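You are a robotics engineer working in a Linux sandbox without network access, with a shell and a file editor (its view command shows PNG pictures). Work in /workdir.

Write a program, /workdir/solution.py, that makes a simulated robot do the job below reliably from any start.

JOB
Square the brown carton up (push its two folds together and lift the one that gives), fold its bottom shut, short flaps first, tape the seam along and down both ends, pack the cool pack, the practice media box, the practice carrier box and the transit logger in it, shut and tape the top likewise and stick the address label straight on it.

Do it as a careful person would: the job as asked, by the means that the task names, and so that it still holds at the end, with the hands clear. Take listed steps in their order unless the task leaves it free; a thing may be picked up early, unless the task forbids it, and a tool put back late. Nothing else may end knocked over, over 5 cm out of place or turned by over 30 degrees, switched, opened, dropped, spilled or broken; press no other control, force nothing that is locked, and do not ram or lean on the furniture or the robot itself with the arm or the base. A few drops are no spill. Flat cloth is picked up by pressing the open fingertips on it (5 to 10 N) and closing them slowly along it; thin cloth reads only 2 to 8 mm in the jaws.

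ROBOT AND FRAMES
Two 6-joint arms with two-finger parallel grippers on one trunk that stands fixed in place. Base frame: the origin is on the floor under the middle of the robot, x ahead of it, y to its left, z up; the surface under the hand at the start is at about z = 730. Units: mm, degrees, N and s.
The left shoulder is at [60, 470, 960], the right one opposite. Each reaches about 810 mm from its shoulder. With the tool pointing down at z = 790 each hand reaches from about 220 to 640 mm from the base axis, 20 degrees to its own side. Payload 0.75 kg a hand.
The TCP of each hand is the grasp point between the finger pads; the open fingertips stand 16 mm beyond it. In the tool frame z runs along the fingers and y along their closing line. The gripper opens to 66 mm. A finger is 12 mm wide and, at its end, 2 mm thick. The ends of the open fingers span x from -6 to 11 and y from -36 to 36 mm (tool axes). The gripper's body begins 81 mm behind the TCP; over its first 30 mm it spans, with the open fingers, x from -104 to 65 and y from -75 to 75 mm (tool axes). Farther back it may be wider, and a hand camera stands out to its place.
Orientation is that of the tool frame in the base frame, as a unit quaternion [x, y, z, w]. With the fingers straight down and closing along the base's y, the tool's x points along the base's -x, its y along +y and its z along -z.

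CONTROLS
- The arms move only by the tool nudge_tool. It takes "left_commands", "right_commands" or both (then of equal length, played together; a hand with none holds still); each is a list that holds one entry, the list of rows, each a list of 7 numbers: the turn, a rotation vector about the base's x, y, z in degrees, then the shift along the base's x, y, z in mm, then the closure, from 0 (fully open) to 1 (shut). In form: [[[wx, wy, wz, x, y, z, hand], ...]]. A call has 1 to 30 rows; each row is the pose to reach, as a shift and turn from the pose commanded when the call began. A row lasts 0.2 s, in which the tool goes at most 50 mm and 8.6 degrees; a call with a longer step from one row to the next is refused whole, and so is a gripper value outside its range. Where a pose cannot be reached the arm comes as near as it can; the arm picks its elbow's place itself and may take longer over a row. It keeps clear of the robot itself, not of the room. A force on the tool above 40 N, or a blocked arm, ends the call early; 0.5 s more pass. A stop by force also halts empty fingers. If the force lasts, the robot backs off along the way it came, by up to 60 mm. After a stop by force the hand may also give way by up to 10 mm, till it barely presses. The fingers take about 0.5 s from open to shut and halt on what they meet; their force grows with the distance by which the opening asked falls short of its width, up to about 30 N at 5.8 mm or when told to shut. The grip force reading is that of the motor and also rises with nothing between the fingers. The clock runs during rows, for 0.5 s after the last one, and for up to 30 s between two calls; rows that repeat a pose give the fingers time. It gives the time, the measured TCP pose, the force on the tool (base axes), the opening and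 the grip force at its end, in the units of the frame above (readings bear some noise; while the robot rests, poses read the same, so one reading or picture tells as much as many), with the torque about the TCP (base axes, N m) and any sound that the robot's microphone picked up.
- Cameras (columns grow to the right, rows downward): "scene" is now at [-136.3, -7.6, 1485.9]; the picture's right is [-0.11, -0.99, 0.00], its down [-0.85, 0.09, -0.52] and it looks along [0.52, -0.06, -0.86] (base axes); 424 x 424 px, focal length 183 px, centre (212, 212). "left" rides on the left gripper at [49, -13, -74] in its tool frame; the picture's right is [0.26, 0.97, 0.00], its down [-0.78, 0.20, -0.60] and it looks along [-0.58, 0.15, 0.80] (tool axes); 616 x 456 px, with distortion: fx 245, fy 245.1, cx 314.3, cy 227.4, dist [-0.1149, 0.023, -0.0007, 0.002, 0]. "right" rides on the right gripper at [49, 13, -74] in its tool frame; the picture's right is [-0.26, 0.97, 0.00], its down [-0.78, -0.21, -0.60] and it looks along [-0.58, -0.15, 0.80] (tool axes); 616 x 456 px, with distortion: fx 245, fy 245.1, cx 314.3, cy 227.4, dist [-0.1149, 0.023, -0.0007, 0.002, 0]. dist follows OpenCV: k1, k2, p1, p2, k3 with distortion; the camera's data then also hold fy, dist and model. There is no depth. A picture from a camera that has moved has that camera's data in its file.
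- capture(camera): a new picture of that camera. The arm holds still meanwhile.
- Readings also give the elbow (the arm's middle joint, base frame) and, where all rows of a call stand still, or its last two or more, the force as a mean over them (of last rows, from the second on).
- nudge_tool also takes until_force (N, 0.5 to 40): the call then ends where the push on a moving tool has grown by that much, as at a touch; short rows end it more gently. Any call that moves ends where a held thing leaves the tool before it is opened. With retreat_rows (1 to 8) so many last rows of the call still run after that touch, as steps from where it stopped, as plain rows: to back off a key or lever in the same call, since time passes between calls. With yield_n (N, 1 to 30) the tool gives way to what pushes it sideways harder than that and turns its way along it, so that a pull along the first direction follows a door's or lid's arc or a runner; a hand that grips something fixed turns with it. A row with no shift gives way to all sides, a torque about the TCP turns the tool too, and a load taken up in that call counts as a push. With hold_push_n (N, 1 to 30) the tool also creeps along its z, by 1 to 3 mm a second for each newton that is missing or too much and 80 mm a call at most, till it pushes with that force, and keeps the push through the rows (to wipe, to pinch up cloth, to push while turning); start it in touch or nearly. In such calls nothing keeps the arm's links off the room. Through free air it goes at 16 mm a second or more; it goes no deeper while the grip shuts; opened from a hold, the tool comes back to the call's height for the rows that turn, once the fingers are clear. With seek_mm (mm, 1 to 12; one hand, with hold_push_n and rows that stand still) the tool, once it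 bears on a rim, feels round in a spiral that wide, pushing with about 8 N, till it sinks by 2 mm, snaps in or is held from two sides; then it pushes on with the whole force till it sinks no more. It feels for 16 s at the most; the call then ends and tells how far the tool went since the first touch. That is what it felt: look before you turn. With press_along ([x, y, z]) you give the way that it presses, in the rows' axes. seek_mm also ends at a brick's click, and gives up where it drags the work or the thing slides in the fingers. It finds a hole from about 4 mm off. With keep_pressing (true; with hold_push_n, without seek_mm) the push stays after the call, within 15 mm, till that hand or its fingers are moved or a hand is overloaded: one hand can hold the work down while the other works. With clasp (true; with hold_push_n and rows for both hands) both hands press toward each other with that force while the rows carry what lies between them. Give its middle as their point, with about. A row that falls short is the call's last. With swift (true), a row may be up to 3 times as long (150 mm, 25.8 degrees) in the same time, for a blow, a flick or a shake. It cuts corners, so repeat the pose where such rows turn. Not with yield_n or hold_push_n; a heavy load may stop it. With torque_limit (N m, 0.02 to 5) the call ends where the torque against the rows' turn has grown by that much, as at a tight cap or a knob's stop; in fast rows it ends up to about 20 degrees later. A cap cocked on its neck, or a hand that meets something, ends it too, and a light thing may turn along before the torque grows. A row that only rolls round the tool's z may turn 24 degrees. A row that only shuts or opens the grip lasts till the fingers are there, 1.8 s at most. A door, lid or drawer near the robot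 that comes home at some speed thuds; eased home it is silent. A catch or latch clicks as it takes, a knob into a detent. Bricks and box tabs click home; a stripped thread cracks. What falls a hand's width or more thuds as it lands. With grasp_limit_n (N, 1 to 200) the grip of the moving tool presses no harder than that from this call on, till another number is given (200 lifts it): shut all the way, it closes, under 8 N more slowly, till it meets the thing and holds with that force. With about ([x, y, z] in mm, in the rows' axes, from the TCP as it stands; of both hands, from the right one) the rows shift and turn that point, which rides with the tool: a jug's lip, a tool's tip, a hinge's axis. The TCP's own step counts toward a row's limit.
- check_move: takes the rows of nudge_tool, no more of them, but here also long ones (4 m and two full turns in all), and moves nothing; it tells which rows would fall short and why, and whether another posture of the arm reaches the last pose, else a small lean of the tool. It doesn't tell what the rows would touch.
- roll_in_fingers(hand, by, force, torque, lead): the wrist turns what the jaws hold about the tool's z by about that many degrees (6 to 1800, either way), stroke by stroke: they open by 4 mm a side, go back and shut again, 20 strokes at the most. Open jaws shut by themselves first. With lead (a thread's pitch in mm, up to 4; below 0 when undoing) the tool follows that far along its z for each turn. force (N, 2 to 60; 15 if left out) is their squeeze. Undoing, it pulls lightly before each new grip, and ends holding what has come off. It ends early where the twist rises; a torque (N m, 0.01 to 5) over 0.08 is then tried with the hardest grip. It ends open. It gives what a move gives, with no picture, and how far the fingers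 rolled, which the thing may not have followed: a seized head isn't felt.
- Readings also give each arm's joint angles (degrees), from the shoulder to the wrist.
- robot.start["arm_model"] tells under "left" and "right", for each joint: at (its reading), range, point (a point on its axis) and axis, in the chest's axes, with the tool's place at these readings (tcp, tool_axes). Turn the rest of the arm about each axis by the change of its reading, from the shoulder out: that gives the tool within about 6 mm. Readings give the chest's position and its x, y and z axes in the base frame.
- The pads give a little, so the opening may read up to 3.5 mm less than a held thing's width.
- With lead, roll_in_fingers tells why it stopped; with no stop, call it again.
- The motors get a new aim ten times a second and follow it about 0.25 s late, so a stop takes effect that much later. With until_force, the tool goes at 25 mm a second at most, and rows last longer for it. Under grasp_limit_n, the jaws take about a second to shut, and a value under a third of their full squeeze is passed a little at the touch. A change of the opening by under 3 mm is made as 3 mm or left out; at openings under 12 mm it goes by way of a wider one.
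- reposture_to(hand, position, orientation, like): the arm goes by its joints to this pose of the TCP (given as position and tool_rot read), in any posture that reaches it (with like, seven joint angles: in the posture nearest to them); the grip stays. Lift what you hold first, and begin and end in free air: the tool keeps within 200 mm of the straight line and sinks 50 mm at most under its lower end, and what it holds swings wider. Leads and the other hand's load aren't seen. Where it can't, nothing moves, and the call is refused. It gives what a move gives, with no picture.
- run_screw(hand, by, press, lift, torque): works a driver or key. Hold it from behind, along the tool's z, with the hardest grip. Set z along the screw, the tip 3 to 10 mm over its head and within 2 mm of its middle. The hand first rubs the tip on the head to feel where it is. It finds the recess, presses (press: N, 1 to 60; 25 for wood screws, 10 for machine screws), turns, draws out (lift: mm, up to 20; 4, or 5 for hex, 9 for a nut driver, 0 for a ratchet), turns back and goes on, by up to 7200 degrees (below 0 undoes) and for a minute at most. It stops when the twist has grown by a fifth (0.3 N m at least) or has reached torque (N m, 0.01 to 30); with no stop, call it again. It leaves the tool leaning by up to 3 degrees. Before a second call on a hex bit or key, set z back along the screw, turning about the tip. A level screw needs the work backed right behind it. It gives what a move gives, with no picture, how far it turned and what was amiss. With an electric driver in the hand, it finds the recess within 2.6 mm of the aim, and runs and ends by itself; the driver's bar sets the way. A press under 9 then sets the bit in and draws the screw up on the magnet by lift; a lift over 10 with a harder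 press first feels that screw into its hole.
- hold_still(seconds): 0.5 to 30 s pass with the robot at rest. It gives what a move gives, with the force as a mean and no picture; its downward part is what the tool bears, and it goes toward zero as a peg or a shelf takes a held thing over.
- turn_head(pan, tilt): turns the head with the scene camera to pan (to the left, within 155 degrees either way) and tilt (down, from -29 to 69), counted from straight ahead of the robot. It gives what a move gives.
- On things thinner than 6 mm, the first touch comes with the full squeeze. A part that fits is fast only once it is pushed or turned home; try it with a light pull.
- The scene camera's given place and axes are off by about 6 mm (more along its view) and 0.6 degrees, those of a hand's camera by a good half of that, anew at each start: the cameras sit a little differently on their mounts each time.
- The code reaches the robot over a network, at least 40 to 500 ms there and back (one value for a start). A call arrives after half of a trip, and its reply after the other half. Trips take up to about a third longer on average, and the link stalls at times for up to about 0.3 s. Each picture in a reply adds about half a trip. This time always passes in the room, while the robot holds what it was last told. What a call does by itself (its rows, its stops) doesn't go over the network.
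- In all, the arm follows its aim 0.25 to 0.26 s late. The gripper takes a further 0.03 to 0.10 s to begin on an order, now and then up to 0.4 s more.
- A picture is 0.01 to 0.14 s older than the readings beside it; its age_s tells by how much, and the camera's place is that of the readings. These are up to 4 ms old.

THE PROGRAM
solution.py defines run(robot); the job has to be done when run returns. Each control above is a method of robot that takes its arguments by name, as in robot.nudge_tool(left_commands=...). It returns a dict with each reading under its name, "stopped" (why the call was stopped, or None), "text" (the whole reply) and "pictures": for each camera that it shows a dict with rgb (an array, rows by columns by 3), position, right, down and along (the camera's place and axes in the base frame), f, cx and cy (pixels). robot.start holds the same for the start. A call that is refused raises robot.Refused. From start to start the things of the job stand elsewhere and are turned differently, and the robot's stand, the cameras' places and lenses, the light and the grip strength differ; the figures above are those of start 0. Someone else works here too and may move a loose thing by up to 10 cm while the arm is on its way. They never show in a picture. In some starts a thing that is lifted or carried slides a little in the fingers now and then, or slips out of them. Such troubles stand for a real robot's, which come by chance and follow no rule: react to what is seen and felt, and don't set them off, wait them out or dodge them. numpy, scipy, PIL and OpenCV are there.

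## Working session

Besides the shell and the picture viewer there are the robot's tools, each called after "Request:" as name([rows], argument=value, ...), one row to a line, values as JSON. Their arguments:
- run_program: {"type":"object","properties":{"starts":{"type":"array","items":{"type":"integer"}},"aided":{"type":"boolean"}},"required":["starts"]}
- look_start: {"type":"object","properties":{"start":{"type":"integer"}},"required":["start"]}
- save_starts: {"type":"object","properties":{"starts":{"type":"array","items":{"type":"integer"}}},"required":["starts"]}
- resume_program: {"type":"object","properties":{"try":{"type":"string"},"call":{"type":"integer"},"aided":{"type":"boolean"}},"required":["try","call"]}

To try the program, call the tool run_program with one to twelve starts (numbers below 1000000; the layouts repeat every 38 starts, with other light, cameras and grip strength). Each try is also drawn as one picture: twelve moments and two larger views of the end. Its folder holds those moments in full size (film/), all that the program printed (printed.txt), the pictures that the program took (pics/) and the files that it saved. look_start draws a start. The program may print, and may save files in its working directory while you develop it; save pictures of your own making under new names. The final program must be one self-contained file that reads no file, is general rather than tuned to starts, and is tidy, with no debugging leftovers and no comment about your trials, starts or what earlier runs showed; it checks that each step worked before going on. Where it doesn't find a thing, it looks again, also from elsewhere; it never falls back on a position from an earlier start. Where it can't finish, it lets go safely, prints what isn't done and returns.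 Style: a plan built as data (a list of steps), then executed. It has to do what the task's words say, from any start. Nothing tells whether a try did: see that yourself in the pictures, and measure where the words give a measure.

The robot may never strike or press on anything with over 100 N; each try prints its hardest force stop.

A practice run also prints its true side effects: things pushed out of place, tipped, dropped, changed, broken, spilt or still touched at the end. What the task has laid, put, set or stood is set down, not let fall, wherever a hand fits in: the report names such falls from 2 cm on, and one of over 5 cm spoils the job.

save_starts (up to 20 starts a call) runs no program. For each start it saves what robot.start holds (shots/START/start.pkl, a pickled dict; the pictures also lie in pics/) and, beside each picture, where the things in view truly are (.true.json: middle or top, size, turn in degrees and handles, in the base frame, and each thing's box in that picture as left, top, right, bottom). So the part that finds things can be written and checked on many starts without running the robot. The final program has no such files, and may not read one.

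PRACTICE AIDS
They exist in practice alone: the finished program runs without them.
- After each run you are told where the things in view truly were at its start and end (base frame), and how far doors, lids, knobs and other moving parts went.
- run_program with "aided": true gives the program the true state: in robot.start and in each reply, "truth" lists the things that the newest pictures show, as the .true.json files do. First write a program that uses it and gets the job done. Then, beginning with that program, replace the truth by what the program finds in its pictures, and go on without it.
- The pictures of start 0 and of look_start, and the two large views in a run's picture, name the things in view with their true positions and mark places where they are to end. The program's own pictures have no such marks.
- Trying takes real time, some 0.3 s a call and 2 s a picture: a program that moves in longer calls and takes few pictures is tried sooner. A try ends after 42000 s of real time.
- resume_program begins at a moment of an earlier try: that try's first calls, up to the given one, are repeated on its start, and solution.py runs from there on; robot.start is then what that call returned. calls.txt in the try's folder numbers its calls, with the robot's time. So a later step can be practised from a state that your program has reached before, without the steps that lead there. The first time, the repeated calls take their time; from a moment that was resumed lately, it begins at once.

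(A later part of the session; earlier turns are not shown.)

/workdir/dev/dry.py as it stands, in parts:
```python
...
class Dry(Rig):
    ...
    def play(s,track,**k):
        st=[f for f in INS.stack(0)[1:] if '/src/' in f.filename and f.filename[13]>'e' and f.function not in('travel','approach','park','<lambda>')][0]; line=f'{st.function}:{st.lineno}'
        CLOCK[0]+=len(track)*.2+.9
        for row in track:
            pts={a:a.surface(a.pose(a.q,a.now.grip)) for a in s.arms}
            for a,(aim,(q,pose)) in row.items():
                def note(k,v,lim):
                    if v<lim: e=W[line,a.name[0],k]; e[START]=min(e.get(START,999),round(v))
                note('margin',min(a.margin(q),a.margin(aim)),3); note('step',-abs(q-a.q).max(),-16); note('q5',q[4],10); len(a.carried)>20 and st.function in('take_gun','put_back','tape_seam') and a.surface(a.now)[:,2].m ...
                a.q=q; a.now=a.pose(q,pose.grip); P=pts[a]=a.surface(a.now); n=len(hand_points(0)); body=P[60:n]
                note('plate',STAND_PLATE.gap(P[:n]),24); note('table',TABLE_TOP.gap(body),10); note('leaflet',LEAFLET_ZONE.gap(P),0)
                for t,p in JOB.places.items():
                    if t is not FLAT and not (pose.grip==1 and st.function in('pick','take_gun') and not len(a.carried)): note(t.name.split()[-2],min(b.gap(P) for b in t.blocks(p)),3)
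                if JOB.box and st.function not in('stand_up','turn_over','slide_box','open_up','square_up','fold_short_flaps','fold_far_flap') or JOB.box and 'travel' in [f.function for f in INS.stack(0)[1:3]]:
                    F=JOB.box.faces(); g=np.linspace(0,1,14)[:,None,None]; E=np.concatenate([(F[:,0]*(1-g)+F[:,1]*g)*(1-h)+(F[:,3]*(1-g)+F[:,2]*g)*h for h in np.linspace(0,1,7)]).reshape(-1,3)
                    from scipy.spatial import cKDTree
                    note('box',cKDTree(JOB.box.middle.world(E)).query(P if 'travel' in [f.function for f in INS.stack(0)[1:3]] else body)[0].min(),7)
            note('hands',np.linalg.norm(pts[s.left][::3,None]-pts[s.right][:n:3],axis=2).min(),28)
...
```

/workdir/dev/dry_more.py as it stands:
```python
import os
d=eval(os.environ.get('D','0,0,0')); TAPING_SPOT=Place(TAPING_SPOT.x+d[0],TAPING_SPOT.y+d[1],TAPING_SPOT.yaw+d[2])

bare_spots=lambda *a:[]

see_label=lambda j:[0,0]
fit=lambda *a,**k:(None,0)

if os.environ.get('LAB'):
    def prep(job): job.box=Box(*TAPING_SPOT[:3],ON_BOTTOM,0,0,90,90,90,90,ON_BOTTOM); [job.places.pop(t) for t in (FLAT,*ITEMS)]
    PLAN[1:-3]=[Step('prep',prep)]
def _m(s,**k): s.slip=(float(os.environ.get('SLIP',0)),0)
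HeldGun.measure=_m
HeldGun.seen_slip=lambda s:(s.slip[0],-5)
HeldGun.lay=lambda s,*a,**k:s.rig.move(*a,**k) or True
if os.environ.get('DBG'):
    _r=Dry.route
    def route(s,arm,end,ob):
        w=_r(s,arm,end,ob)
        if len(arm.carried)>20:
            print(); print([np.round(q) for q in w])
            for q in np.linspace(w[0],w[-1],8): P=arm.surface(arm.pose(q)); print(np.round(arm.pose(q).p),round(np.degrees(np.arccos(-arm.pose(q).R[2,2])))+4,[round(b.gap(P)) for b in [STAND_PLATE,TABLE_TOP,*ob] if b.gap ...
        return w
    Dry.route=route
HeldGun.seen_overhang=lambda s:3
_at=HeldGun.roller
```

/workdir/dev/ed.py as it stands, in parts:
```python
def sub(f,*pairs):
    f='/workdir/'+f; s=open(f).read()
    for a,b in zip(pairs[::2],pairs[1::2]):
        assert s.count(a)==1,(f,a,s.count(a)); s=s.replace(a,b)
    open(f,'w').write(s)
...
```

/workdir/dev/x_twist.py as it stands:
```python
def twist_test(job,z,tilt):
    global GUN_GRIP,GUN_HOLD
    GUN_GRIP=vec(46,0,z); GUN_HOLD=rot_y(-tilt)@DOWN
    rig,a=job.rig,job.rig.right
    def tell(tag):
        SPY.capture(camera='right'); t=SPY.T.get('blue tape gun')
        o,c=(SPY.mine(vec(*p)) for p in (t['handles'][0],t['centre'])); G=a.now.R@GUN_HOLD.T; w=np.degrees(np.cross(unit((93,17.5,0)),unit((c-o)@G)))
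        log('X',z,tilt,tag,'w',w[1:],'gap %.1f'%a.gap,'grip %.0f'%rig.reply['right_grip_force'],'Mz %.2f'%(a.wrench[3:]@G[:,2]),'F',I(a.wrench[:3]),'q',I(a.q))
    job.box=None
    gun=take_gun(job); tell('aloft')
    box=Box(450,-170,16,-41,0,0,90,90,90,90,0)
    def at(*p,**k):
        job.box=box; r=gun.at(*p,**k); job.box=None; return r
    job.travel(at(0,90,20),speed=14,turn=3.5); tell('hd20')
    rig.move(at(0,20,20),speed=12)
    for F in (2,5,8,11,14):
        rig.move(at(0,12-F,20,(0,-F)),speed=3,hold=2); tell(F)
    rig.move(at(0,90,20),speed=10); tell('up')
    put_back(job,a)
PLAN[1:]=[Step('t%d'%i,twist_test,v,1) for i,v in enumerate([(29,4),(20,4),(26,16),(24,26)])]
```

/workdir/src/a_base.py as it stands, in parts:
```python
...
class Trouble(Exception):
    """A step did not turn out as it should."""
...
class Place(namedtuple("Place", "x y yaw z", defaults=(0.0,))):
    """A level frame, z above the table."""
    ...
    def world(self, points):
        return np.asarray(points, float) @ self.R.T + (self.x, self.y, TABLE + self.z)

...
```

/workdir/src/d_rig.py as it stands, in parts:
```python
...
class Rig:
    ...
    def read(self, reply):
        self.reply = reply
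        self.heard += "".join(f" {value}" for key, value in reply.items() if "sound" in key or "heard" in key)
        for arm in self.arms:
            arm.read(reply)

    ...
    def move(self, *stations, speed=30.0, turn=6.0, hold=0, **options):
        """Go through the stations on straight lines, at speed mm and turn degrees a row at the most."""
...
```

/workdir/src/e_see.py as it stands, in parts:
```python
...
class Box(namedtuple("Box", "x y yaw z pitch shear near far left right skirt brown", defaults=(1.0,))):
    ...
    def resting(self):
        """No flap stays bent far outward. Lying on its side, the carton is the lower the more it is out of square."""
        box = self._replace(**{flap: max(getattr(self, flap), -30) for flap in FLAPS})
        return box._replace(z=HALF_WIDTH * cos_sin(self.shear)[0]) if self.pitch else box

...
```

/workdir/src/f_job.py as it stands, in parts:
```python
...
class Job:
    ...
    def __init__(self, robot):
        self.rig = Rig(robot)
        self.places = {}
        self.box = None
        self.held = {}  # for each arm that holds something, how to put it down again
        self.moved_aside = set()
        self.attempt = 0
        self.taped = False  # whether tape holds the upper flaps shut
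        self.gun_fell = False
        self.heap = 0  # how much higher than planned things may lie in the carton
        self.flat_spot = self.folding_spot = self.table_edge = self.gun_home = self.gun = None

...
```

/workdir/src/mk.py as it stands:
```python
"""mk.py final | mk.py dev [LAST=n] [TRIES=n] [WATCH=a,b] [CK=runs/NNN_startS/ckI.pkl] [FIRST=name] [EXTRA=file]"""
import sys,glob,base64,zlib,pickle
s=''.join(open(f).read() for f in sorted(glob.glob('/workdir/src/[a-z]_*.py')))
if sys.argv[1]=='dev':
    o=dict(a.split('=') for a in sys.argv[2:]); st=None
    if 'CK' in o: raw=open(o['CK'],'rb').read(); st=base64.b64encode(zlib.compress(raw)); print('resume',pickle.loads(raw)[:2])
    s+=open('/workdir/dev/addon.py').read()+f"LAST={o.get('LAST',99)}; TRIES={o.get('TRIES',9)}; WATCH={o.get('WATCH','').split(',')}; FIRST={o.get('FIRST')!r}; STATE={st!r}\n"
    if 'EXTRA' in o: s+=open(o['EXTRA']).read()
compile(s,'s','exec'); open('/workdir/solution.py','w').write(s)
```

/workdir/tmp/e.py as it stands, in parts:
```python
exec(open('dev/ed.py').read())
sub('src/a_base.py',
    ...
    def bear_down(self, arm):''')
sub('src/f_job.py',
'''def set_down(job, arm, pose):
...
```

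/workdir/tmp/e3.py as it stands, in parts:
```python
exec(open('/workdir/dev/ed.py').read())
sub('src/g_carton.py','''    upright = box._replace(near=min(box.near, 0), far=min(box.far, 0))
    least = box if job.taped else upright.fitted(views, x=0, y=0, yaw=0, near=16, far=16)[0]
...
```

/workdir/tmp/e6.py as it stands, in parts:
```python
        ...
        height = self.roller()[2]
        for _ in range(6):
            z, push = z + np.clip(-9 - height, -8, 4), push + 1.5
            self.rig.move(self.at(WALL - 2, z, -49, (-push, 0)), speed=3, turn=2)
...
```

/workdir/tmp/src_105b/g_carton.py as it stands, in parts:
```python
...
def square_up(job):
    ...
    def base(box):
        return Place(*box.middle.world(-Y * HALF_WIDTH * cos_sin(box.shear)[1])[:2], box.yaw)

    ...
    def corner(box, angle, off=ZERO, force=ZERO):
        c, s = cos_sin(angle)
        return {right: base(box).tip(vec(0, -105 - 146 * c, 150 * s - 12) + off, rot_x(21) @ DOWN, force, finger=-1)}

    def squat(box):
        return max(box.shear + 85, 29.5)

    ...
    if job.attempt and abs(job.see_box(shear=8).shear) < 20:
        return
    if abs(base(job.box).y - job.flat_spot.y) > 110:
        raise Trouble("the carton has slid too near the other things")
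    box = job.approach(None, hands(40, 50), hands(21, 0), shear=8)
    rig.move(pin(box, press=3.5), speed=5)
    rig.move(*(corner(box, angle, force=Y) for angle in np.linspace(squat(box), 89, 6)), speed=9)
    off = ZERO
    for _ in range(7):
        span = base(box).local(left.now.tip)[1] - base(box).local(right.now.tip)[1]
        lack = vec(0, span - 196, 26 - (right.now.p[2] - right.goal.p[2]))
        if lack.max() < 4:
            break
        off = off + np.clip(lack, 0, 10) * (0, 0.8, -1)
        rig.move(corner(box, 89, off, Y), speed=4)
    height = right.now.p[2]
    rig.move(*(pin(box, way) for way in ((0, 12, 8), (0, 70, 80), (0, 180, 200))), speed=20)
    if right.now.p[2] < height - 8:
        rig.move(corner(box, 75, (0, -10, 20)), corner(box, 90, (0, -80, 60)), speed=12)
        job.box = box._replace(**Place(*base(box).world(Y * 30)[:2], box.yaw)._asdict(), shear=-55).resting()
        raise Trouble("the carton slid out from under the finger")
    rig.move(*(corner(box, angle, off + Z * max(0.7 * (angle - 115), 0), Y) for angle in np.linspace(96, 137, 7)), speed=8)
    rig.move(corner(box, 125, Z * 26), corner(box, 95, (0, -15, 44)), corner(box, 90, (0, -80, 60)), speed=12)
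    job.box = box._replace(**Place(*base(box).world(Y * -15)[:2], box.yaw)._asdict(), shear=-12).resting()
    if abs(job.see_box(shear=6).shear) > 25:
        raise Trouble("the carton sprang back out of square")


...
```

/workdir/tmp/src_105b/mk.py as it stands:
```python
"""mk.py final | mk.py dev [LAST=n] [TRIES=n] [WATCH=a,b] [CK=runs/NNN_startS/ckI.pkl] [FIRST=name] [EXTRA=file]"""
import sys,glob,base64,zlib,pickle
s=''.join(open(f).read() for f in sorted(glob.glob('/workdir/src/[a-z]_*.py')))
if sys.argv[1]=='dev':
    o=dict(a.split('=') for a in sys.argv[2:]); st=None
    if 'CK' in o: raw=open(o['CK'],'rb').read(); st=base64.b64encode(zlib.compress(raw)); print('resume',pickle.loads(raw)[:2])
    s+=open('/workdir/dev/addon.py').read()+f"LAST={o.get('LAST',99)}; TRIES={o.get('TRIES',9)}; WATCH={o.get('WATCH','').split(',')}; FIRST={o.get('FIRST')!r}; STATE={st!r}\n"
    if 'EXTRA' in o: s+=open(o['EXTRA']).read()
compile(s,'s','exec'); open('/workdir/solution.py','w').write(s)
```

```bash
cd /workdir && python3 - <<'E'
exec(open('dev/ed.py').read())
sub('src/g_carton.py','max(box.shear + 85, 29.5)','max(box.shear + 82, job.slant)',
'''    for _ in range(7):
        span =''','''    for _ in range(6):
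        span =''',
'''    if right.now.p[2] < height - 8:
        rig.move(corner(box, 75, (0, -10, 20)), corner(box, 90, (0, -80, 60)), speed=12)
        job.box = box._replace(**Place(*base(box).world(Y * 30)[:2], box.yaw)._asdict(), shear=-55).resting()
        raise Trouble("the carton slid out from under the finger")
''','''    missed = lack[2] > 12
    if missed or right.now.p[2] < height - 8:
        rig.move(corner(box, 75, (0, -10, 20)), corner(box, 90, (0, -80, 60)), speed=12)
        job.slant += -5 if missed else 4
        job.box = box if missed else leaning(box, 30, -55)
        raise Trouble("the carton's corner is not under the finger")
''',
'''    job.box = box._replace(**Place(*base(box).world(Y * -15)[:2], box.yaw)._asdict(), shear=-12).resting()
''','''    job.box = leaning(box, -15, -12)
''',
'''    def squat(box):''','''    def leaning(box, y, shear):
        return box._replace(**Place(*base(box).world(Y * y)[:2], box.yaw)._asdict(), shear=shear).resting()

    def squat(box):''')
sub('src/f_job.py','''        self.taped = False''','''        self.slant = 26.5  # at which the end walls of the half opened carton are thought to stand
        self.taped = False''')
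E
sed -i "s/'put_back'/'put_gun_back'/" dev/dry.py; sed -i "s/put_back(job,a)/put_gun_back(job)/" dev/x_twist.py
sed -n 282,300p runs/107_start17/log.txt | cut -c1-150; echo; sed -n 478,520p runs/107_start76/log.txt | grep -v let_go | cut -c1-150; cat src/i_label.py
```

```text
== 10 pack the cool pack call 390 clock 682 02:34:12
391 689 t pick:1070 l[332 274 84]e[2 -2 1] r[372 -227 160]e[-2 -1 0]  
  find cool pack [330 291 89] T[331 290 -90 12 0]
394 691 m pick:1070 l[330 277 41]e[0 0 1] r[372 -227 160]e[-2 -1 0]  
  find cool pack [330 291 90] T[331 290 -90 12 0]
396 691 s pick:1070 l[330 277 41]e[0 0 1] r[372 -227 160]e[-2 -1 0]  
  STOP 397 stopped in row 4 (left hand): the force on the tool passed its limit at 47 N (the readings are from after the stop); the commanded pose is 
!! stopped in row 4 (left hand): the force on the tool passed its limit at 47 N
398 695 m let_go:2077 l[-2 305 -63]e[0 0 0] r[0 -194 56]e[-1 0 -2]  
399 697 m let_go:2078 l[-2 306 -28]e[1 0 2] r[-3 -218 69]e[-4 1 0]  
400 699 m let_go:2079 l[1 329 61]e[2 -1 1] r[-2 -243 158]e[-2 1 -1]  
401 706 t let_go:2083 l[20 396 152]e[0 -2 4] r[-32 -438 146]e[0 1 -1]  
  box [361 -38 2 52] s0 [-12 -17 0 -3] 0.97 T[362 -39 3 52] p-90 r-0 s-2 lb89 rb89 bt-13 ft-19
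405 714 t inspect:1413 l[1 186 52]e[1 1 -5] r[-2 -186 55]e[-2 -1 -2]  
  box [358 -34 3 52] s0 [-12 -17 0 -3] 0.97 T[362 -39 3 52] p-90 r-0 s-2 fb90 lb89 rb89 bt-13 ft-19
  box [358 -34 3 52] s0 [-11 -16 0 -3] 0.98 T[362 -39 3 52] p-90 r-0 s-2 fb90 lb89 rb89 bt-13 ft-19
  find cool pack [334 292 90] T[331 290 -90 12 0]
411 723 t pick:1070 l[336 277 84]e[2 -1 1] r[368 -223 158]e[-2 -1 -2]  
  find cool pack [330 291 89] T[331 290 -90 12 0]

632 886 s set_down:1092 l[61 93 49]e[1 1 -3]g0 r[-47 -241 -89]e[-1 -1 -1]g18  roller[133 -316 -83] 
633 888 m set_down:1094 l[61 93 49]e[1 1 -3]g0 r[-47 -241 -102]e[-1 -1 0]g18  roller[133 -318 -96] 
634 889 m set_down:1097 l[61 93 49]e[1 1 -3]g0 r[-48 -247 -102]e[-2 -7 0]g38  
635 890 m set_down:1098 l[61 93 49]e[1 1 -3]g0 r[-53 -241 -33]e[-7 -1 -5]g38  
636 895 t inspect:1413 l[0 185 55]e[0 0 -2] r[-2 -186 55]e[-2 -1 -1]  
  box [412 -115 20 52] s1 [89 89 90 97] 0.98 T[412 -117 20 52] p-90 r0 s-0 bt90 ft90 lt90 rt90
  bare []
== 18 stick the address label on call 640 clock 896 02:40:54
641 901 t take_label:1949 l[2 182 55]e[0 0 -2] r[-246 -350 87]e[1 -1 0]  
  find address label [352 -517 28] T[353 -518 29 76 0]
644 904 m take_label:1950 l[2 182 55]e[0 0 -2] r[-234 -305 -29]e[-2 -1 -2]g31  
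645 904 s take_label:1951 l[2 182 55]e[0 0 -2] r[-233 -303 -26]e[-1 1 1]g31  
646 906 m take_label:1952 l[2 182 55]e[0 0 -2] r[-239 -333 -25]e[5 7 2]g32  
  STOP 648 stopped in row 1 (right hand): the force on the tool passed its limit at 44 N (the readings are from after the stop); the commanded pose is
!! stopped in row 1 (right hand): the force on the tool passed its limit at 44 N
  box [412 -115 18 52] s1 [90 90 90 90] 0.99 T[412 -117 20 52] p-90 r0 s-0 bt90 ft90 lt90 rt90
656 926 t inspect:1413 l[0 185 55]e[0 0 -2] r[0 -185 59]e[0 0 3]  
  box [412 -116 20 52] s1 [90 90 90 96] 0.99 T[412 -117 20 52] p-90 r0 s-0 bt90 ft90 lt90 rt90
660 931 t take_label:1949 l[7 186 54]e[0 0 -3] r[-245 -350 90]e[2 -1 3]  
  find address label [352 -518 28] T[353 -518 29 76 0]
663 934 m take_label:1950 l[7 186 54]e[0 0 -3] r[-234 -304 -28]e[-1 0 0]g31  
663 934 s take_label:1951 l[7 186 54]e[0 0 -3] r[-234 -304 -28]e[-1 0 0]g31  
664 936 m take_label:1952 l[7 186 54]e[0 0 -3] r[-239 -331 -26]e[5 9 1]g32  
  STOP 666 stopped in row 1 (right hand): the force on the tool passed its limit at 42 N (the readings are from after the stop); the commanded pose is
!! stopped in row 1 (right hand): the force on the tool passed its limit at 42 N
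  box [412 -115 19 52] s2 [90 90 90 90] 0.99 T[412 -117 20 52] p-90 r0 s-0 bt90 ft90 lt90 rt90
674 955 t inspect:1413 l[-1 185 55]e[-1 0 -2] r[-1 -186 60]e[-1 -1 3]  
  box [412 -115 20 52] s2 [89 90 90 96] 0.99 T[412 -117 20 52] p-90 r0 s-0 bt90 ft90 lt90 rt90
678 960 t take_label:1949 l[2 184 55]e[-1 0 -2] r[-243 -355 89]e[1 -2 1]  
  find address label [353 -518 30] T[353 -518 29 76 0]
681 963 m take_label:1950 l[2 185 55]e[-1 0 -2] r[-233 -309 -28]e[-1 0 -1]g32  
681 963 s take_label:1951 l[2 185 55]e[-1 0 -2] r[-233 -309 -28]e[-1 0 -1]g32  
682 966 m take_label:1952 l[2 185 55]e[-1 0 -2] r[-238 -338 -27]e[4 8 0]g33  
684 967 s take_label:1953 l[2 185 55]e[-1 0 -2] r[-243 -345 -27]e[-1 1 0]g32  
685 969 m take_label:1954 l[2 185 55]e[-1 0 -2] r[-243 -351 -18]e[-1 -5 6]g0  


# ---------------------------------------------------------------- the label

LABEL_SPOT = vec(-6, 0, 0)  # on the carton's top
PINCH = vec(-46, 22, 0)  # where the fingertips hold the label
HANG = vec(24, -40, 72)  # where they are, from there, when the drooping label's lowest corner touches down
LABEL_SWING = 3  # degrees by which it turns as it is laid down
FEEDER_TOP = 76


def pinching(label, heading, back=0.0, up=0.0, grip=SHUT, pitch=42):
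    """The right hand at the label's corner, one finger above it and one below."""
    return label.tip(PINCH + Z * up - rot_z(heading) @ X * back, frame(rot_z(heading) @ rot_y(pitch) @ X, -X), grip=grip)


def hanging(label, heading, share, up=9.0):
    """The hand on its way to lay the label down, with so much of that way still to go."""
    return pinching(label, heading, 0, up).shifted(label.R @ (HANG * (share ** 2, share ** 2, share)))


def pressing(arm, label, x=110, z=70, force=0.0):
    return {arm: label.tip((x, 0, z), rot_z(-115) @ sideways(arm, 52), -Z * force, SHUT)}


def label_spot(box):
    return Place(*box.lid.world(LABEL_SPOT)[:2], box.yaw + 90, box.lid.z)


def see_label(job):
    """How far the label's lengthwise and its crosswise lines are turned against the carton. They agree if it lies flat."""
    view, = job.rig.look(job.rig.left)
    x, y = np.meshgrid(np.arange(-68, 68, 0.5), np.arange(-85, 85, 0.5))
    top = job.box.lid.world(np.dstack([x, y, 0 * x]))
    paper = sample(evidence(view, "brown"), view, top) < -0.5
    if paper.sum() / 4 < 1500:
        raise Trouble("the address label is not on the carton")
    slope_y, slope_x = np.gradient(cv2.GaussianBlur(sample(channels(view)[2], view, top), (0, 0), 2))
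    directions, weights = bearing(slope_y, slope_x) % 180, slope_x ** 2 + slope_y ** 2
    votes = np.histogram(directions, 180, (0, 180), weights=weights)[0]
    turns = np.arange(-40, 40)
    smooth = sum(np.roll(votes, by) * (6 - abs(by)) for by in range(-5, 6))
    return [turns[smooth[turns + square].argmax()] + 0.5 for square in (0, 90)]


def take_label(job):
    rig, arm = job.rig, job.rig.right

    def heading(place):
        def room(angle):
            points = arm.surface(pinching(raised(place, FEEDER_TOP), angle, 40))
            return min(STAND_PLATE.gap(points), 32)

        return max((-85, -95, -105, -115), key=room)

    def hand(place, back, up, grip=closure(31), pitch=55):
        return {arm: pinching(raised(place, FEEDER_TOP), heading(place), back, up, grip, pitch)}

    place = job.approach(LABEL, lambda place: hand(place, -10, 115, OPEN, 62))
    rig.move(hand(place, 38, 45), hand(place, 38, 0), speed=14)
    rig.settle(arm)
    rig.move(hand(place, 0, 0), speed=5)
    rig.settle(arm)
    rig.move(hand(place, 0, 3, SHUT), hold=5)
    rig.move(hand(place, 0, 125, SHUT), speed=7)
    if fit(LABEL.model, place[:3], (3, 3, 3), rig.look("scene", arm), pull=40)[1] > LABEL.likeness:
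        raise Trouble("the address label has stayed on its feeder")
    job.held[arm] = LABEL, place, heading(place)
    arm.carried = corners((0, -55, -80), (85, 25, 0)) @ place.R.T @ arm.goal.R + Z * FINGER


def return_label(job):
    """If the label is still in the hand, lay it back on its feeder."""
    rig, arm = job.rig, job.rig.right
    if arm in job.held and job.held[arm][0] is LABEL:
        _, place, heading = job.held.pop(arm)
        feeder = raised(place, FEEDER_TOP)
        way = [{arm: hanging(feeder, heading, share)} for share in np.linspace(1, 0, 9)]
        job.travel({arm: hanging(feeder, heading, 1, 45)}, speed=20, turn=4)
        rig.move(*way, speed=5)
        arm.load, arm.carried = NO_LOAD
        rig.move(*({arm: pinching(feeder, heading, back, up, 0.75)} for back, up in ((0, 14), (45, 18), (45, 120))), speed=6)


def stick_label(job):
    """The right hand lays the label down; the left one holds it there while the right one lets go."""
    rig, (left, right) = job.rig, job.rig.arms

    def laying(share, up=9.0):
        return {right: hanging(aim, heading, share, up)}

    def leaving(back, up):
        return {right: pinching(aim, heading, back, up, 0.75)}

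    if right not in job.held:
        take_label(job)
    heading = job.held[right][2]
    for _ in range(3):
        spot = label_spot(job.see_box())
        aim = spot._replace(yaw=spot.yaw - LABEL_SWING)
        job.travel({**laying(1, 45), **pressing(left, spot)}, speed=20, turn=4)
        if label_spot(job.box.fitted(rig.look("scene"))[0]).distance(spot) < 14:
            break
        job.park(left, right)
    rig.move(laying(1, 22), speed=8)
    rig.settle(right)
    rig.move(*map(laying, np.linspace(1, 0, 9)), speed=4)
    for _ in range(2):
        lengthwise, crosswise = see_label(job)
        if abs(lengthwise) < 1.5 + abs(lengthwise - crosswise) / 8:
            break
        aim = aim._replace(yaw=aim.yaw - lengthwise)
        rig.move(laying(0.1), laying(0), speed=4, turn=2)
    rig.move(pressing(left, spot, 25, 25), speed=15)
    rig.move(pressing(left, spot, 25, -2, 9), speed=5, hold=3)
    del job.held[right]
    job.box = job.box._replace(brown=0.7)
    right.load, right.carried = NO_LOAD
    rig.move(leaving(0, 14), hold=2)
    rig.move(leaving(45, 18), speed=4)
    rig.move({**leaving(60, 90), **pressing(left, spot)}, speed=12)
    job.park(right)
    see_label(job)


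def smooth_label(job):
    """Press the label on all over."""
    rig, (left, right) = job.rig, job.rig.arms

    def hand(box, x, z, force=0.0):
        return {right: label_spot(box).tip((x, 4, z), rot_z(-90) @ sideways(right, 20), -Z * force, closure(44))}

    box = job.approach(None, lambda box: {**pressing(left, label_spot(box)), **hand(box, -90, 50)})
    for x in (42, 14, -14, -42):
        rig.move(hand(box, x, 15), speed=20)
        rig.move(hand(box, x, -2, 8), speed=7, hold=2)
        rig.move(hand(box, x, 18), speed=10)
    rig.move(hand(box, -90, 50), speed=15)
    job.see_box()
    if abs(np.mean(see_label(job))) > 8:
        raise Trouble("the address label sits askew")
```

```bash
cd /workdir && wc -l src/*.py && python3 src/mk.py dev && python3 dev/dry.py "[3]" 2>&1 | tail -30
```

```text
   286 src/a_base.py
   138 src/c_cal.py
   167 src/d_rig.py
   322 src/e_see.py
   258 src/f_job.py
   385 src/g_carton.py
   344 src/h_tape.py
   141 src/i_label.py
     9 src/mk.py
    98 src/z_plan.py
  2148 total
3 square it up the carton's corner is not under the finger
3 92; 
```

```bash
cd /workdir && cat src/a_base.py src/d_rig.py
```

```text
"""Erect, fill, tape and label a carton with a two-armed robot. Units: mm, degrees, N."""
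import contextlib
import itertools
from collections import namedtuple

import cv2
import numpy as np
from scipy.optimize import least_squares
from scipy.spatial.transform import Rotation


class Trouble(Exception):
    """A step did not turn out as it should."""


class Overload(Trouble):
    """The robot ended a move because of the force that it read."""


# ---------------------------------------------------------------- geometry

X, Y, Z = np.eye(3)
ZERO = np.zeros(3)
TABLE = 730.0
FINGER = 16.0
OPEN, SHUT = 0.0, 1.0


def vec(*values):
    return np.array(values, float)


def norm(v):
    return float(np.linalg.norm(v))


def unit(v):
    return np.asarray(v, float) / max(norm(v), 1e-9)


def cos_sin(angle):
    return np.cos(np.radians(angle)), np.sin(np.radians(angle))


def bearing(y, x):
    return np.degrees(np.arctan2(y, x))


def rot_x(angle):
    c, s = cos_sin(angle)
    return np.array([[1, 0, 0], [0, c, -s], [0, s, c]])


def rot_y(angle):
    c, s = cos_sin(angle)
    return np.array([[c, 0, s], [0, 1, 0], [-s, 0, c]])


def rot_z(angle):
    c, s = cos_sin(angle)
    return np.array([[c, -s, 0], [s, c, 0], [0, 0, 1]])


def rotation(turn):
    return cv2.Rodrigues(np.radians(np.asarray(turn, float)))[0]


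def turn_of(R):
    return np.degrees(Rotation.from_matrix(R).as_rotvec())


def frame(z, x):
    """Axes with the given z and an x as near as can be to the given one."""
    z = unit(z)
    y = unit(np.cross(z, x))
    return np.column_stack([np.cross(y, z), y, z])


def corners(low, high):
    return np.array(list(itertools.product(*zip(low, high))), float)


def skin(low, high, pitch=18):
    """Points spread over the surface of an axis-aligned block."""
    axes = [np.linspace(a, b, int(abs(b - a) / pitch) + 2) for a, b in zip(low, high)]
    points = np.array(list(itertools.product(*axes)))
    return points[(np.isclose(points, low) | np.isclose(points, high)).any(1)]


class Place(namedtuple("Place", "x y yaw z", defaults=(0.0,))):
    """A level frame, z above the table."""

    @property
    def R(self):
        return rot_z(self.yaw)

    def world(self, points):
        return np.asarray(points, float) @ self.R.T + (self.x, self.y, TABLE + self.z)

    def local(self, points):
        return (points - self.world(ZERO)) @ self.R

    def tip(self, point, R, force=ZERO, grip=OPEN, finger=0):
        """The pose with the fingertips (or one finger's, -1 or 1) at a point, all given in this frame."""
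        return self.pose(point, R, vec(0, 34 * finger, FINGER), force, grip)

    def pose(self, point, R, lever=ZERO, force=ZERO, grip=None):
        """The pose that brings the lever's end, which rides with the tool, to a point and pushes there."""
        return Pose(self.world(point - R @ lever), self.R @ R, grip, self.R @ force, lever)

    def toward(self, other, share):
        return Place(*(a + (b - a) * share for a, b in zip(self, other)))

    def aligned(self, other):
        """Turned by half turns, to lie most like the other."""
        return self._replace(yaw=self.yaw - 180 * round((self.yaw - other.yaw) / 180))

    def distance(self, other):
        return np.hypot(self.x - other.x, self.y - other.y) + 100 * np.radians(abs(self.aligned(other).yaw - other.yaw))


class Block(namedtuple("Block", "place low high")):
    """An obstacle, given by two corners in a frame on the table."""

    def gap(self, points):
        local = self.place.local(points)
        outside = np.maximum(vec(*self.low) - local, local - self.high)
        return (np.linalg.norm(np.maximum(outside, 0), axis=1) + np.minimum(outside.max(1), 0)).min()


class Pose(namedtuple("Pose", "p R grip force lever", defaults=(None, ZERO, ZERO))):
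    """A pose of the TCP, the closure, and the force that the tool is to exert at a point in tool axes."""

    @property
    def tip(self):
        return self.p + self.R[:, 2] * FINGER

    def shifted(self, shift):
        return Pose(self.p + shift, self.R, self.grip, ZERO, self.lever)

    def gripping(self, grip):
        return self._replace(grip=grip)


DOWN = frame(-Z, -X)


def sideways(arm, lean):
    """A hand that leans toward its own side, with its closing line along x."""
    return rot_x(-arm.side * lean) @ rot_z(90 * arm.side) @ DOWN


def closure(opening):
    return max(0.0, 1 - opening / 66)


# ---------------------------------------------------------------- one arm

UPPER_ARM, FOREARM, HAND, ELBOW_KINK = 305.9, 300.0, 199.7, 11.25
JOINT_RANGE = np.array([[-175, 175], [-104, 70], [ELBOW_KINK + 5, 178], [-175, 175], [-105, 126], [-175, 175]])
JOINT_STIFFNESS = vec(70, 170, 190, 65, 90, 30)  # N m per radian
JOINT_FRICTION = vec(0.15, 0.72, 0.42, 0.33, 0.33, 0.25)  # degrees by which a moving joint trails
JOINT_SAG = vec(0, 0.13, 0.11, 0.5, 0.5, 1.3)  # degrees per N m of the arm's own weight
NO_LOAD = (0.0, ZERO), np.zeros((0, 3))
HAND_BODY = np.vstack([skin((-32, -75, -110), (32, 75, -81)), skin((-104, -22, -130), (-32, 22, -85)),
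                       skin((32, -31, -100), (65, 31, -70)), skin((-35, -35, -235), (35, 35, -110), 40)])


def hand_points(grip):
    """Points on the hand's surface, in tool axes."""
    half = 33 * (1 - grip)
    sections = [(FINGER, -6, 11, 2.5), (-2, -12, 15, 8), (-20, -17, 20, 14), (-38, -23, 24, 19), (-58, -28, 28, 26)]
    fingers = [(x, side * (half + y), z) for z, back, front, thick in sections
               for x in (back, 2, front) for y in (0, thick) for side in (1, -1)]
    return np.vstack([fingers, HAND_BODY])


class Arm:
    """Kinematics, calibration and servo model of one arm. Its joint angles and poses are the true ones."""

    def __init__(self, name):
        self.name = name
        self.side = 1 if name == "left" else -1
        self.shoulder = self.given_shoulder = vec(60, 470 * self.side, 960)
        self.tilt = np.eye(3)
        self.encoder_error = np.zeros(6)
        self.slack = np.zeros(6)
        self.bias = np.zeros(6)
        self.load, self.carried = NO_LOAD  # weight and where it acts, and points on the carried thing, in tool axes
        self.q = self.now = self.gap = self.wrench = None  # as measured
        self.goal = self.goal_q = None  # as wanted
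        self.drive = self.aim = None  # as told to the motors, without and with the allowance for friction
        self.doubt = 1.0  # how far the aim is in doubt, from 0 to 1

    def chain(self, q):
        """The TCP's position and axes, and each joint's axis and a point on it."""
        s = -self.side
        waist = self.tilt @ rot_z(s * q[0])
        forearm = waist @ rot_y(q[1] + q[2])
        rolled = forearm @ rot_z(s * q[3])
        R = rolled @ rot_y(q[4]) @ rot_z(s * q[5])
        elbow = self.shoulder + (waist @ rot_y(q[1] + ELBOW_KINK))[:, 2] * UPPER_ARM
        wrist = elbow + forearm[:, 2] * FOREARM
        axes = np.array([s * Z, waist[:, 1], waist[:, 1], s * forearm[:, 2], rolled[:, 1], s * R[:, 2]])
        return wrist + R[:, 2] * HAND, R, axes, np.array([self.shoulder, self.shoulder, elbow, elbow, wrist, wrist])

    def pose(self, q, grip=None):
        return Pose(*self.chain(q)[:2], grip)

    def joints(self, pose, near=None):
        """Joint angles for a pose: the wrist bent its usual way, or whichever way lies nearer to near."""
        s = -self.side
        wrist = (pose.p - pose.R[:, 2] * HAND - self.shoulder) @ self.tilt
        waist = bearing(wrist[1], wrist[0])
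        cosine = (wrist @ wrist - UPPER_ARM ** 2 - FOREARM ** 2) / (2 * UPPER_ARM * FOREARM)
        elbow = np.degrees(np.arccos(np.clip(cosine, -1, 0.985)))
        c, n = cos_sin(elbow)
        lean = bearing(np.hypot(*wrist[:2]), wrist[2]) - bearing(FOREARM * n, UPPER_ARM + FOREARM * c)
        M = (self.tilt @ rot_z(waist) @ rot_y(lean + elbow)).T @ pose.R
        bend = np.degrees(np.arccos(np.clip(M[2, 2], -1, 1)))
        ways = [vec(s * waist, lean - ELBOW_KINK, elbow + ELBOW_KINK, s * bearing(w * M[1, 2], w * M[0, 2]),
                    w * bend, s * bearing(w * M[2, 1], -w * M[2, 0])) for w in (1, -1)]
        return ways[0] if near is None else min(ways, key=lambda q: abs(q - near).sum())

    def margin(self, q):
        """Degrees to the nearest joint limit, or to a stretched arm."""
        read = q - self.encoder_error
        return min((read - JOINT_RANGE[:, 0]).min(), (JOINT_RANGE[:, 1] - read).min(), q[2] - ELBOW_KINK - 16)

    def give(self, q, force=ZERO, lever=ZERO):
        """How far the motors' aims must lie beyond q to bear the arm and its load and to exert the force."""
        p, R, axes, pivots = self.chain(q)
        shoulder, elbow, wrist = pivots[::2]

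        def torque(point, push):
            return (np.cross(point - pivots, push) * axes).sum(1) / 1000

        masses = ((1, 0.79, shoulder + 0.74 * (elbow - shoulder)), (3, 0.73, elbow + 0.62 * (wrist - elbow)),
                  (5, 0.91, wrist + R @ vec(-16, 0, 93)))
        weight = sum(torque(point, Z * 9.81 * mass) * (np.arange(6) <= joint) for joint, mass, point in masses)
        effort = torque(p + R @ lever, force) + torque(p + R @ self.load[1], Z * self.load[0])
        return JOINT_SAG * weight + np.degrees(effort / JOINT_STIFFNESS)

    def mounted(self, p, R):
        """A pose as the robot gives it, moved along with the error of the arm's mount."""
        return Pose(self.shoulder + self.tilt @ (p - self.given_shoulder), self.tilt @ R)

    def read(self, reply):
        pose = self.mounted(reply[self.name + "_position"], Rotation.from_quat(reply[self.name + "_tool_rot"]).as_matrix())
        self.q = self.joints(pose, np.delete(vec(*reply[self.name + "_joint angles"]), 2)) + self.encoder_error
        self.gap = reply[self.name + "_finger_gap"]
        self.now = self.pose(self.q, closure(self.gap))
        self.wrench = vec(*reply[self.name + "_ft_force"], *reply[self.name + "_moment"])

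    def find_aim(self):
        """Work out the motors' present aims from the torque that they make."""
        p, _, axes, pivots = self.chain(self.q - self.encoder_error)
        torque = ((np.cross(p - pivots, self.wrench[:3]) / 1000 + self.wrench[3:]) * axes).sum(1)
        unloaded = self.give(self.q, -Z * self.load[0], self.load[1])
        self.aim = self.q - self.encoder_error + unloaded - np.degrees(torque / JOINT_STIFFNESS)
        self.bias, self.doubt = np.zeros(6), 0.9

    def refine_aim(self):
        """After a long move through free air, what the arm has missed tells where its aim truly is."""
        self.aim = self.aim + self.doubt * np.clip(self.q - self.goal_q - self.bias, -2, 2)
        self.doubt = max(self.doubt / (1 + self.doubt), 0.1)

    def start_afresh(self, grip):
        self.goal, self.goal_q = self.now.gripping(grip), self.q
        self.drive = self.q - self.encoder_error + self.give(self.q)

    def command(self, q, pose):
        """The motors' aims and the closure that bring the arm to q and have it do what the pose says."""
        drive = q - self.encoder_error + self.give(q, pose.force, pose.lever)
        self.slack = np.clip(self.slack + (drive - self.drive) / 0.15, -1, 1)
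        self.drive, self.goal, self.goal_q = drive, pose, q
        return np.clip(drive + self.slack * JOINT_FRICTION + self.bias, *JOINT_RANGE.T), pose.grip

    def miss(self):
        """How far the fingertips and the carried thing are from where they should be."""
        points = np.vstack([corners((0, -35, FINGER), (0, 35, FINGER)), self.carried])
        return np.linalg.norm(points @ (self.now.R - self.goal.R).T + self.now.p - self.goal.p, axis=1).max()

    def surface(self, pose):
        """Points on the hand and on what it carries."""
        return np.vstack([hand_points(pose.grip or OPEN), self.carried]) @ pose.R.T + pose.p


# ---------------------------------------------------------------- the robot

ROOM = Place(0, 0, 0)
TABLE_TOP = Block(ROOM, (0, -999, -99), (999, 999, 0))
STAND_PLATE = Block(ROOM, (-999, -595, 30), (180, 595, 103))


class Rig:
    """Moves the arms and takes pictures. A station is a dict that gives a Pose for each arm that is to move."""

    def __init__(self, robot):
        self.robot = robot
        self.left, self.right = self.arms = Arm("left"), Arm("right")
        self.cameras = {arm: Camera(arm.name, arm) for arm in self.arms}
        self.cameras["scene"] = Camera("scene")
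        self.heard = ""
        self.reply = None
        self.read(robot.start)
        for arm in self.arms:
            arm.find_aim()
            arm.start_afresh(OPEN)

    def read(self, reply):
        self.reply = reply
        self.heard += "".join(f" {value}" for key, value in reply.items() if "sound" in key or "heard" in key)
        for arm in self.arms:
            arm.read(reply)

    def look(self, *cameras):
        cameras = [self.cameras[key] for key in cameras]
        return [View(camera, self.robot.capture(camera=camera.name)["pictures"][camera.name]) for camera in cameras]

    def play(self, track, **options):
        """Send a track (for each row, each arm's aim and closure) to the robot."""
        while track:
            origin = {arm: arm.pose(arm.aim) for arm in track[0]}
            last, rows, sent = dict(origin), {arm: [] for arm in origin}, []
            while track and len(sent) < 30:
                poses = {arm: arm.pose(*order) for arm, order in track[0].items()}
                if any(norm(pose.p - last[arm].p) > 49 or norm(turn_of(pose.R @ last[arm].R.T)) > 8.4
                       for arm, pose in poses.items()):
                    track.insert(0, {arm: ((arm.aim + aim) / 2, grip) for arm, (aim, grip) in track[0].items()})
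                    continue
                for arm, pose in poses.items():
                    row = (*turn_of(pose.R @ origin[arm].R.T), *(pose.p - origin[arm].p), pose.grip)
                    rows[arm].append([float(value) for value in row])
                    arm.aim = track[0][arm][0]
                last = poses
                sent.append(track.pop(0))
            self.read(self.robot.nudge_tool(**{arm.name + "_commands": [rows[arm]] for arm in rows}, **options))
            stopped = self.reply["stopped"] or ""
            if stopped or "short by" in self.reply["text"]:
                self.read(self.robot.hold_still(seconds=0.5))
                for arm in self.arms:
                    arm.find_aim()
                losers = [arm for arm in self.arms if len(arm.carried) and f"{arm.name} hand): the held thing left" in stopped]
                for arm in losers:
                    arm.load, arm.carried = NO_LOAD
                if "the held thing left" in stopped and not losers:
                    done = np.argmin([sum(norm(aim - arm.aim) for arm, (aim, _) in row.items()) for row in sent])
                    track = sent[done:] + track
                    continue
                if stopped or track or max(norm(arm.pose(arm.aim).p - last[arm].p) for arm in rows) > 15:
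                    for arm in self.arms:
                        arm.start_afresh(arm.goal.grip)
                    kind = Overload if "force" in stopped and not losers else Trouble
                    raise kind(stopped.split(";")[0].split(" (the")[0] or "a pose was out of reach")

    def move(self, *stations, speed=30.0, turn=6.0, hold=0, **options):
        """Go through the stations on straight lines, at speed mm and turn degrees a row at the most."""
        arms = [arm for arm in self.arms if any(arm in station for station in stations)]
        track = []
        for station in stations:
            legs = {arm: (arm.goal, station.get(arm, arm.goal)) for arm in arms}
            turns = {arm: turn_of(b.R @ a.R.T) for arm, (a, b) in legs.items()}
            rows = max(max(norm(b.p - a.p + 1.2 * (b.force - a.force)) / speed, norm(turns[arm]) / turn)
                       for arm, (a, b) in legs.items())
            for share in np.linspace(0, 1, int(rows + 0.999) + 1 + (rows < 0.001))[1:]:
                track.append({})
                for arm, (a, b) in legs.items():
                    pose = Pose(a.p + (b.p - a.p) * share, rotation(turns[arm] * share) @ a.R,
                                a.grip if b.grip is None else b.grip, a.force + (b.force - a.force) * share,
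                                b.lever if b.force.any() else a.lever)
                    track[-1][arm] = arm.command(arm.joints(pose, arm.goal_q), pose)
        self.play(track + track[-1:] * hold, **options)

    def settle(self, *arms, within=2.0, tries=3):
        """Take up what the soft joints have left of the last move. For hands in free air only."""
        for _ in range(tries):
            row = {}
            for arm in arms:
                if arm.miss() > within:
                    miss = np.clip(arm.goal_q - arm.q, -2, 2)
                    miss *= abs(miss) > 0.07
                    arm.bias = np.clip(arm.bias + miss, -2, 2)
                    arm.slack = np.where(miss * arm.slack < 0, 0.6 * np.sign(miss), arm.slack)
                    row[arm] = arm.command(arm.goal_q, arm.goal)
            if not row:
                return
            self.play([row])

    def ease(self, arm):
        """Stop pressing, and stay put."""
        arm.start_afresh(arm.goal.grip)
        arm.slack = np.zeros(6)
        self.move({arm: arm.goal})

    def bear_down(self, arm):
        """Press harder till the hand is as low as it should be. Gives what it still lacks."""
        for _ in range(3):
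            lack = arm.now.p[2] - arm.goal.p[2]
            if lack > 3.5:
                self.move({arm: arm.goal._replace(force=arm.goal.force - Z * min(0.5 * lack, 2.5))})
        return arm.now.p[2] - arm.goal.p[2]

    def route(self, arm, end, obstacles):
        """A way through joint space to end that keeps the hand off the obstacles and off the other hand."""
        other = self.arms[arm is self.left]
        other_hand = other.surface(other.goal)[::5]

        def clearance(q):
            points = arm.surface(arm.pose(q))
            between = np.linalg.norm(points[::5, None] - other_hand, axis=2).min() - 45
            gaps = between, STAND_PLATE.gap(points) - 25, *(block.gap(points) for block in [TABLE_TOP, *obstacles])
            return np.minimum(gaps, 30)

        def raised(q, by):
            return q - vec(0, by, 0, 0, 0, 0)

        def worst(way):
            return min((clearance(q) - enough).min()
                       for a, b in zip(way, way[1:]) for q in np.linspace(a, b, int(abs(a - b).max() / 7) + 3))

        start = arm.goal_q
        enough = np.minimum(clearance(start), clearance(end)) - 3
        rated = []
        for first, last in ((0, 0), (0, 12), (12, 0), (12, 12), (0, 25), (25, 0), (25, 25), (40, 40)):
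            way = [start, raised(start, first), raised(end, last), end]
            rated.append((worst(way), way))
            if rated[-1][0] >= 0:
                break
        return max(rated, key=lambda entry: entry[0])[1]

    def travel(self, station, obstacles, speed=42.0, turn=7.5):
        """Go to a station through joint space, round the obstacles."""
        ways = {}
        for arm, pose in station.items():
            way = self.route(arm, arm.joints(pose), obstacles)
            way = np.vstack([np.linspace(a, b, 25) for a, b in zip(way, way[1:])])
            poses = [arm.pose(q) for q in way]
            steps = [max(norm(a.p - b.p) / speed, norm(turn_of(a.R @ b.R.T)) / turn, abs(change).max() / 10, 1e-6)
                     for a, b, change in zip(poses, poses[1:], np.diff(way, axis=0))]
            ways[arm] = way, np.cumsum([0, *steps])
            arm.bias = arm.bias * 0.5
        rows = int(max(marks[-1] for _, marks in ways.values())) + 2
        pace = np.cumsum([min(1, 0.35 * min(row + 1, rows + 1 - row)) for row in range(rows + 1)])
        track = [{} for _ in pace]
        for arm, (way, marks) in ways.items():
            grip = arm.goal.grip if station[arm].grip is None else station[arm].grip
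            for row, share in zip(track, pace / pace[-1]):
                q = vec(*(np.interp(share * marks[-1], marks, joint) for joint in way.T))
                row[arm] = arm.command(q, arm.pose(q, grip))
        self.play(track)
        for arm in station:
            arm.refine_aim()
```

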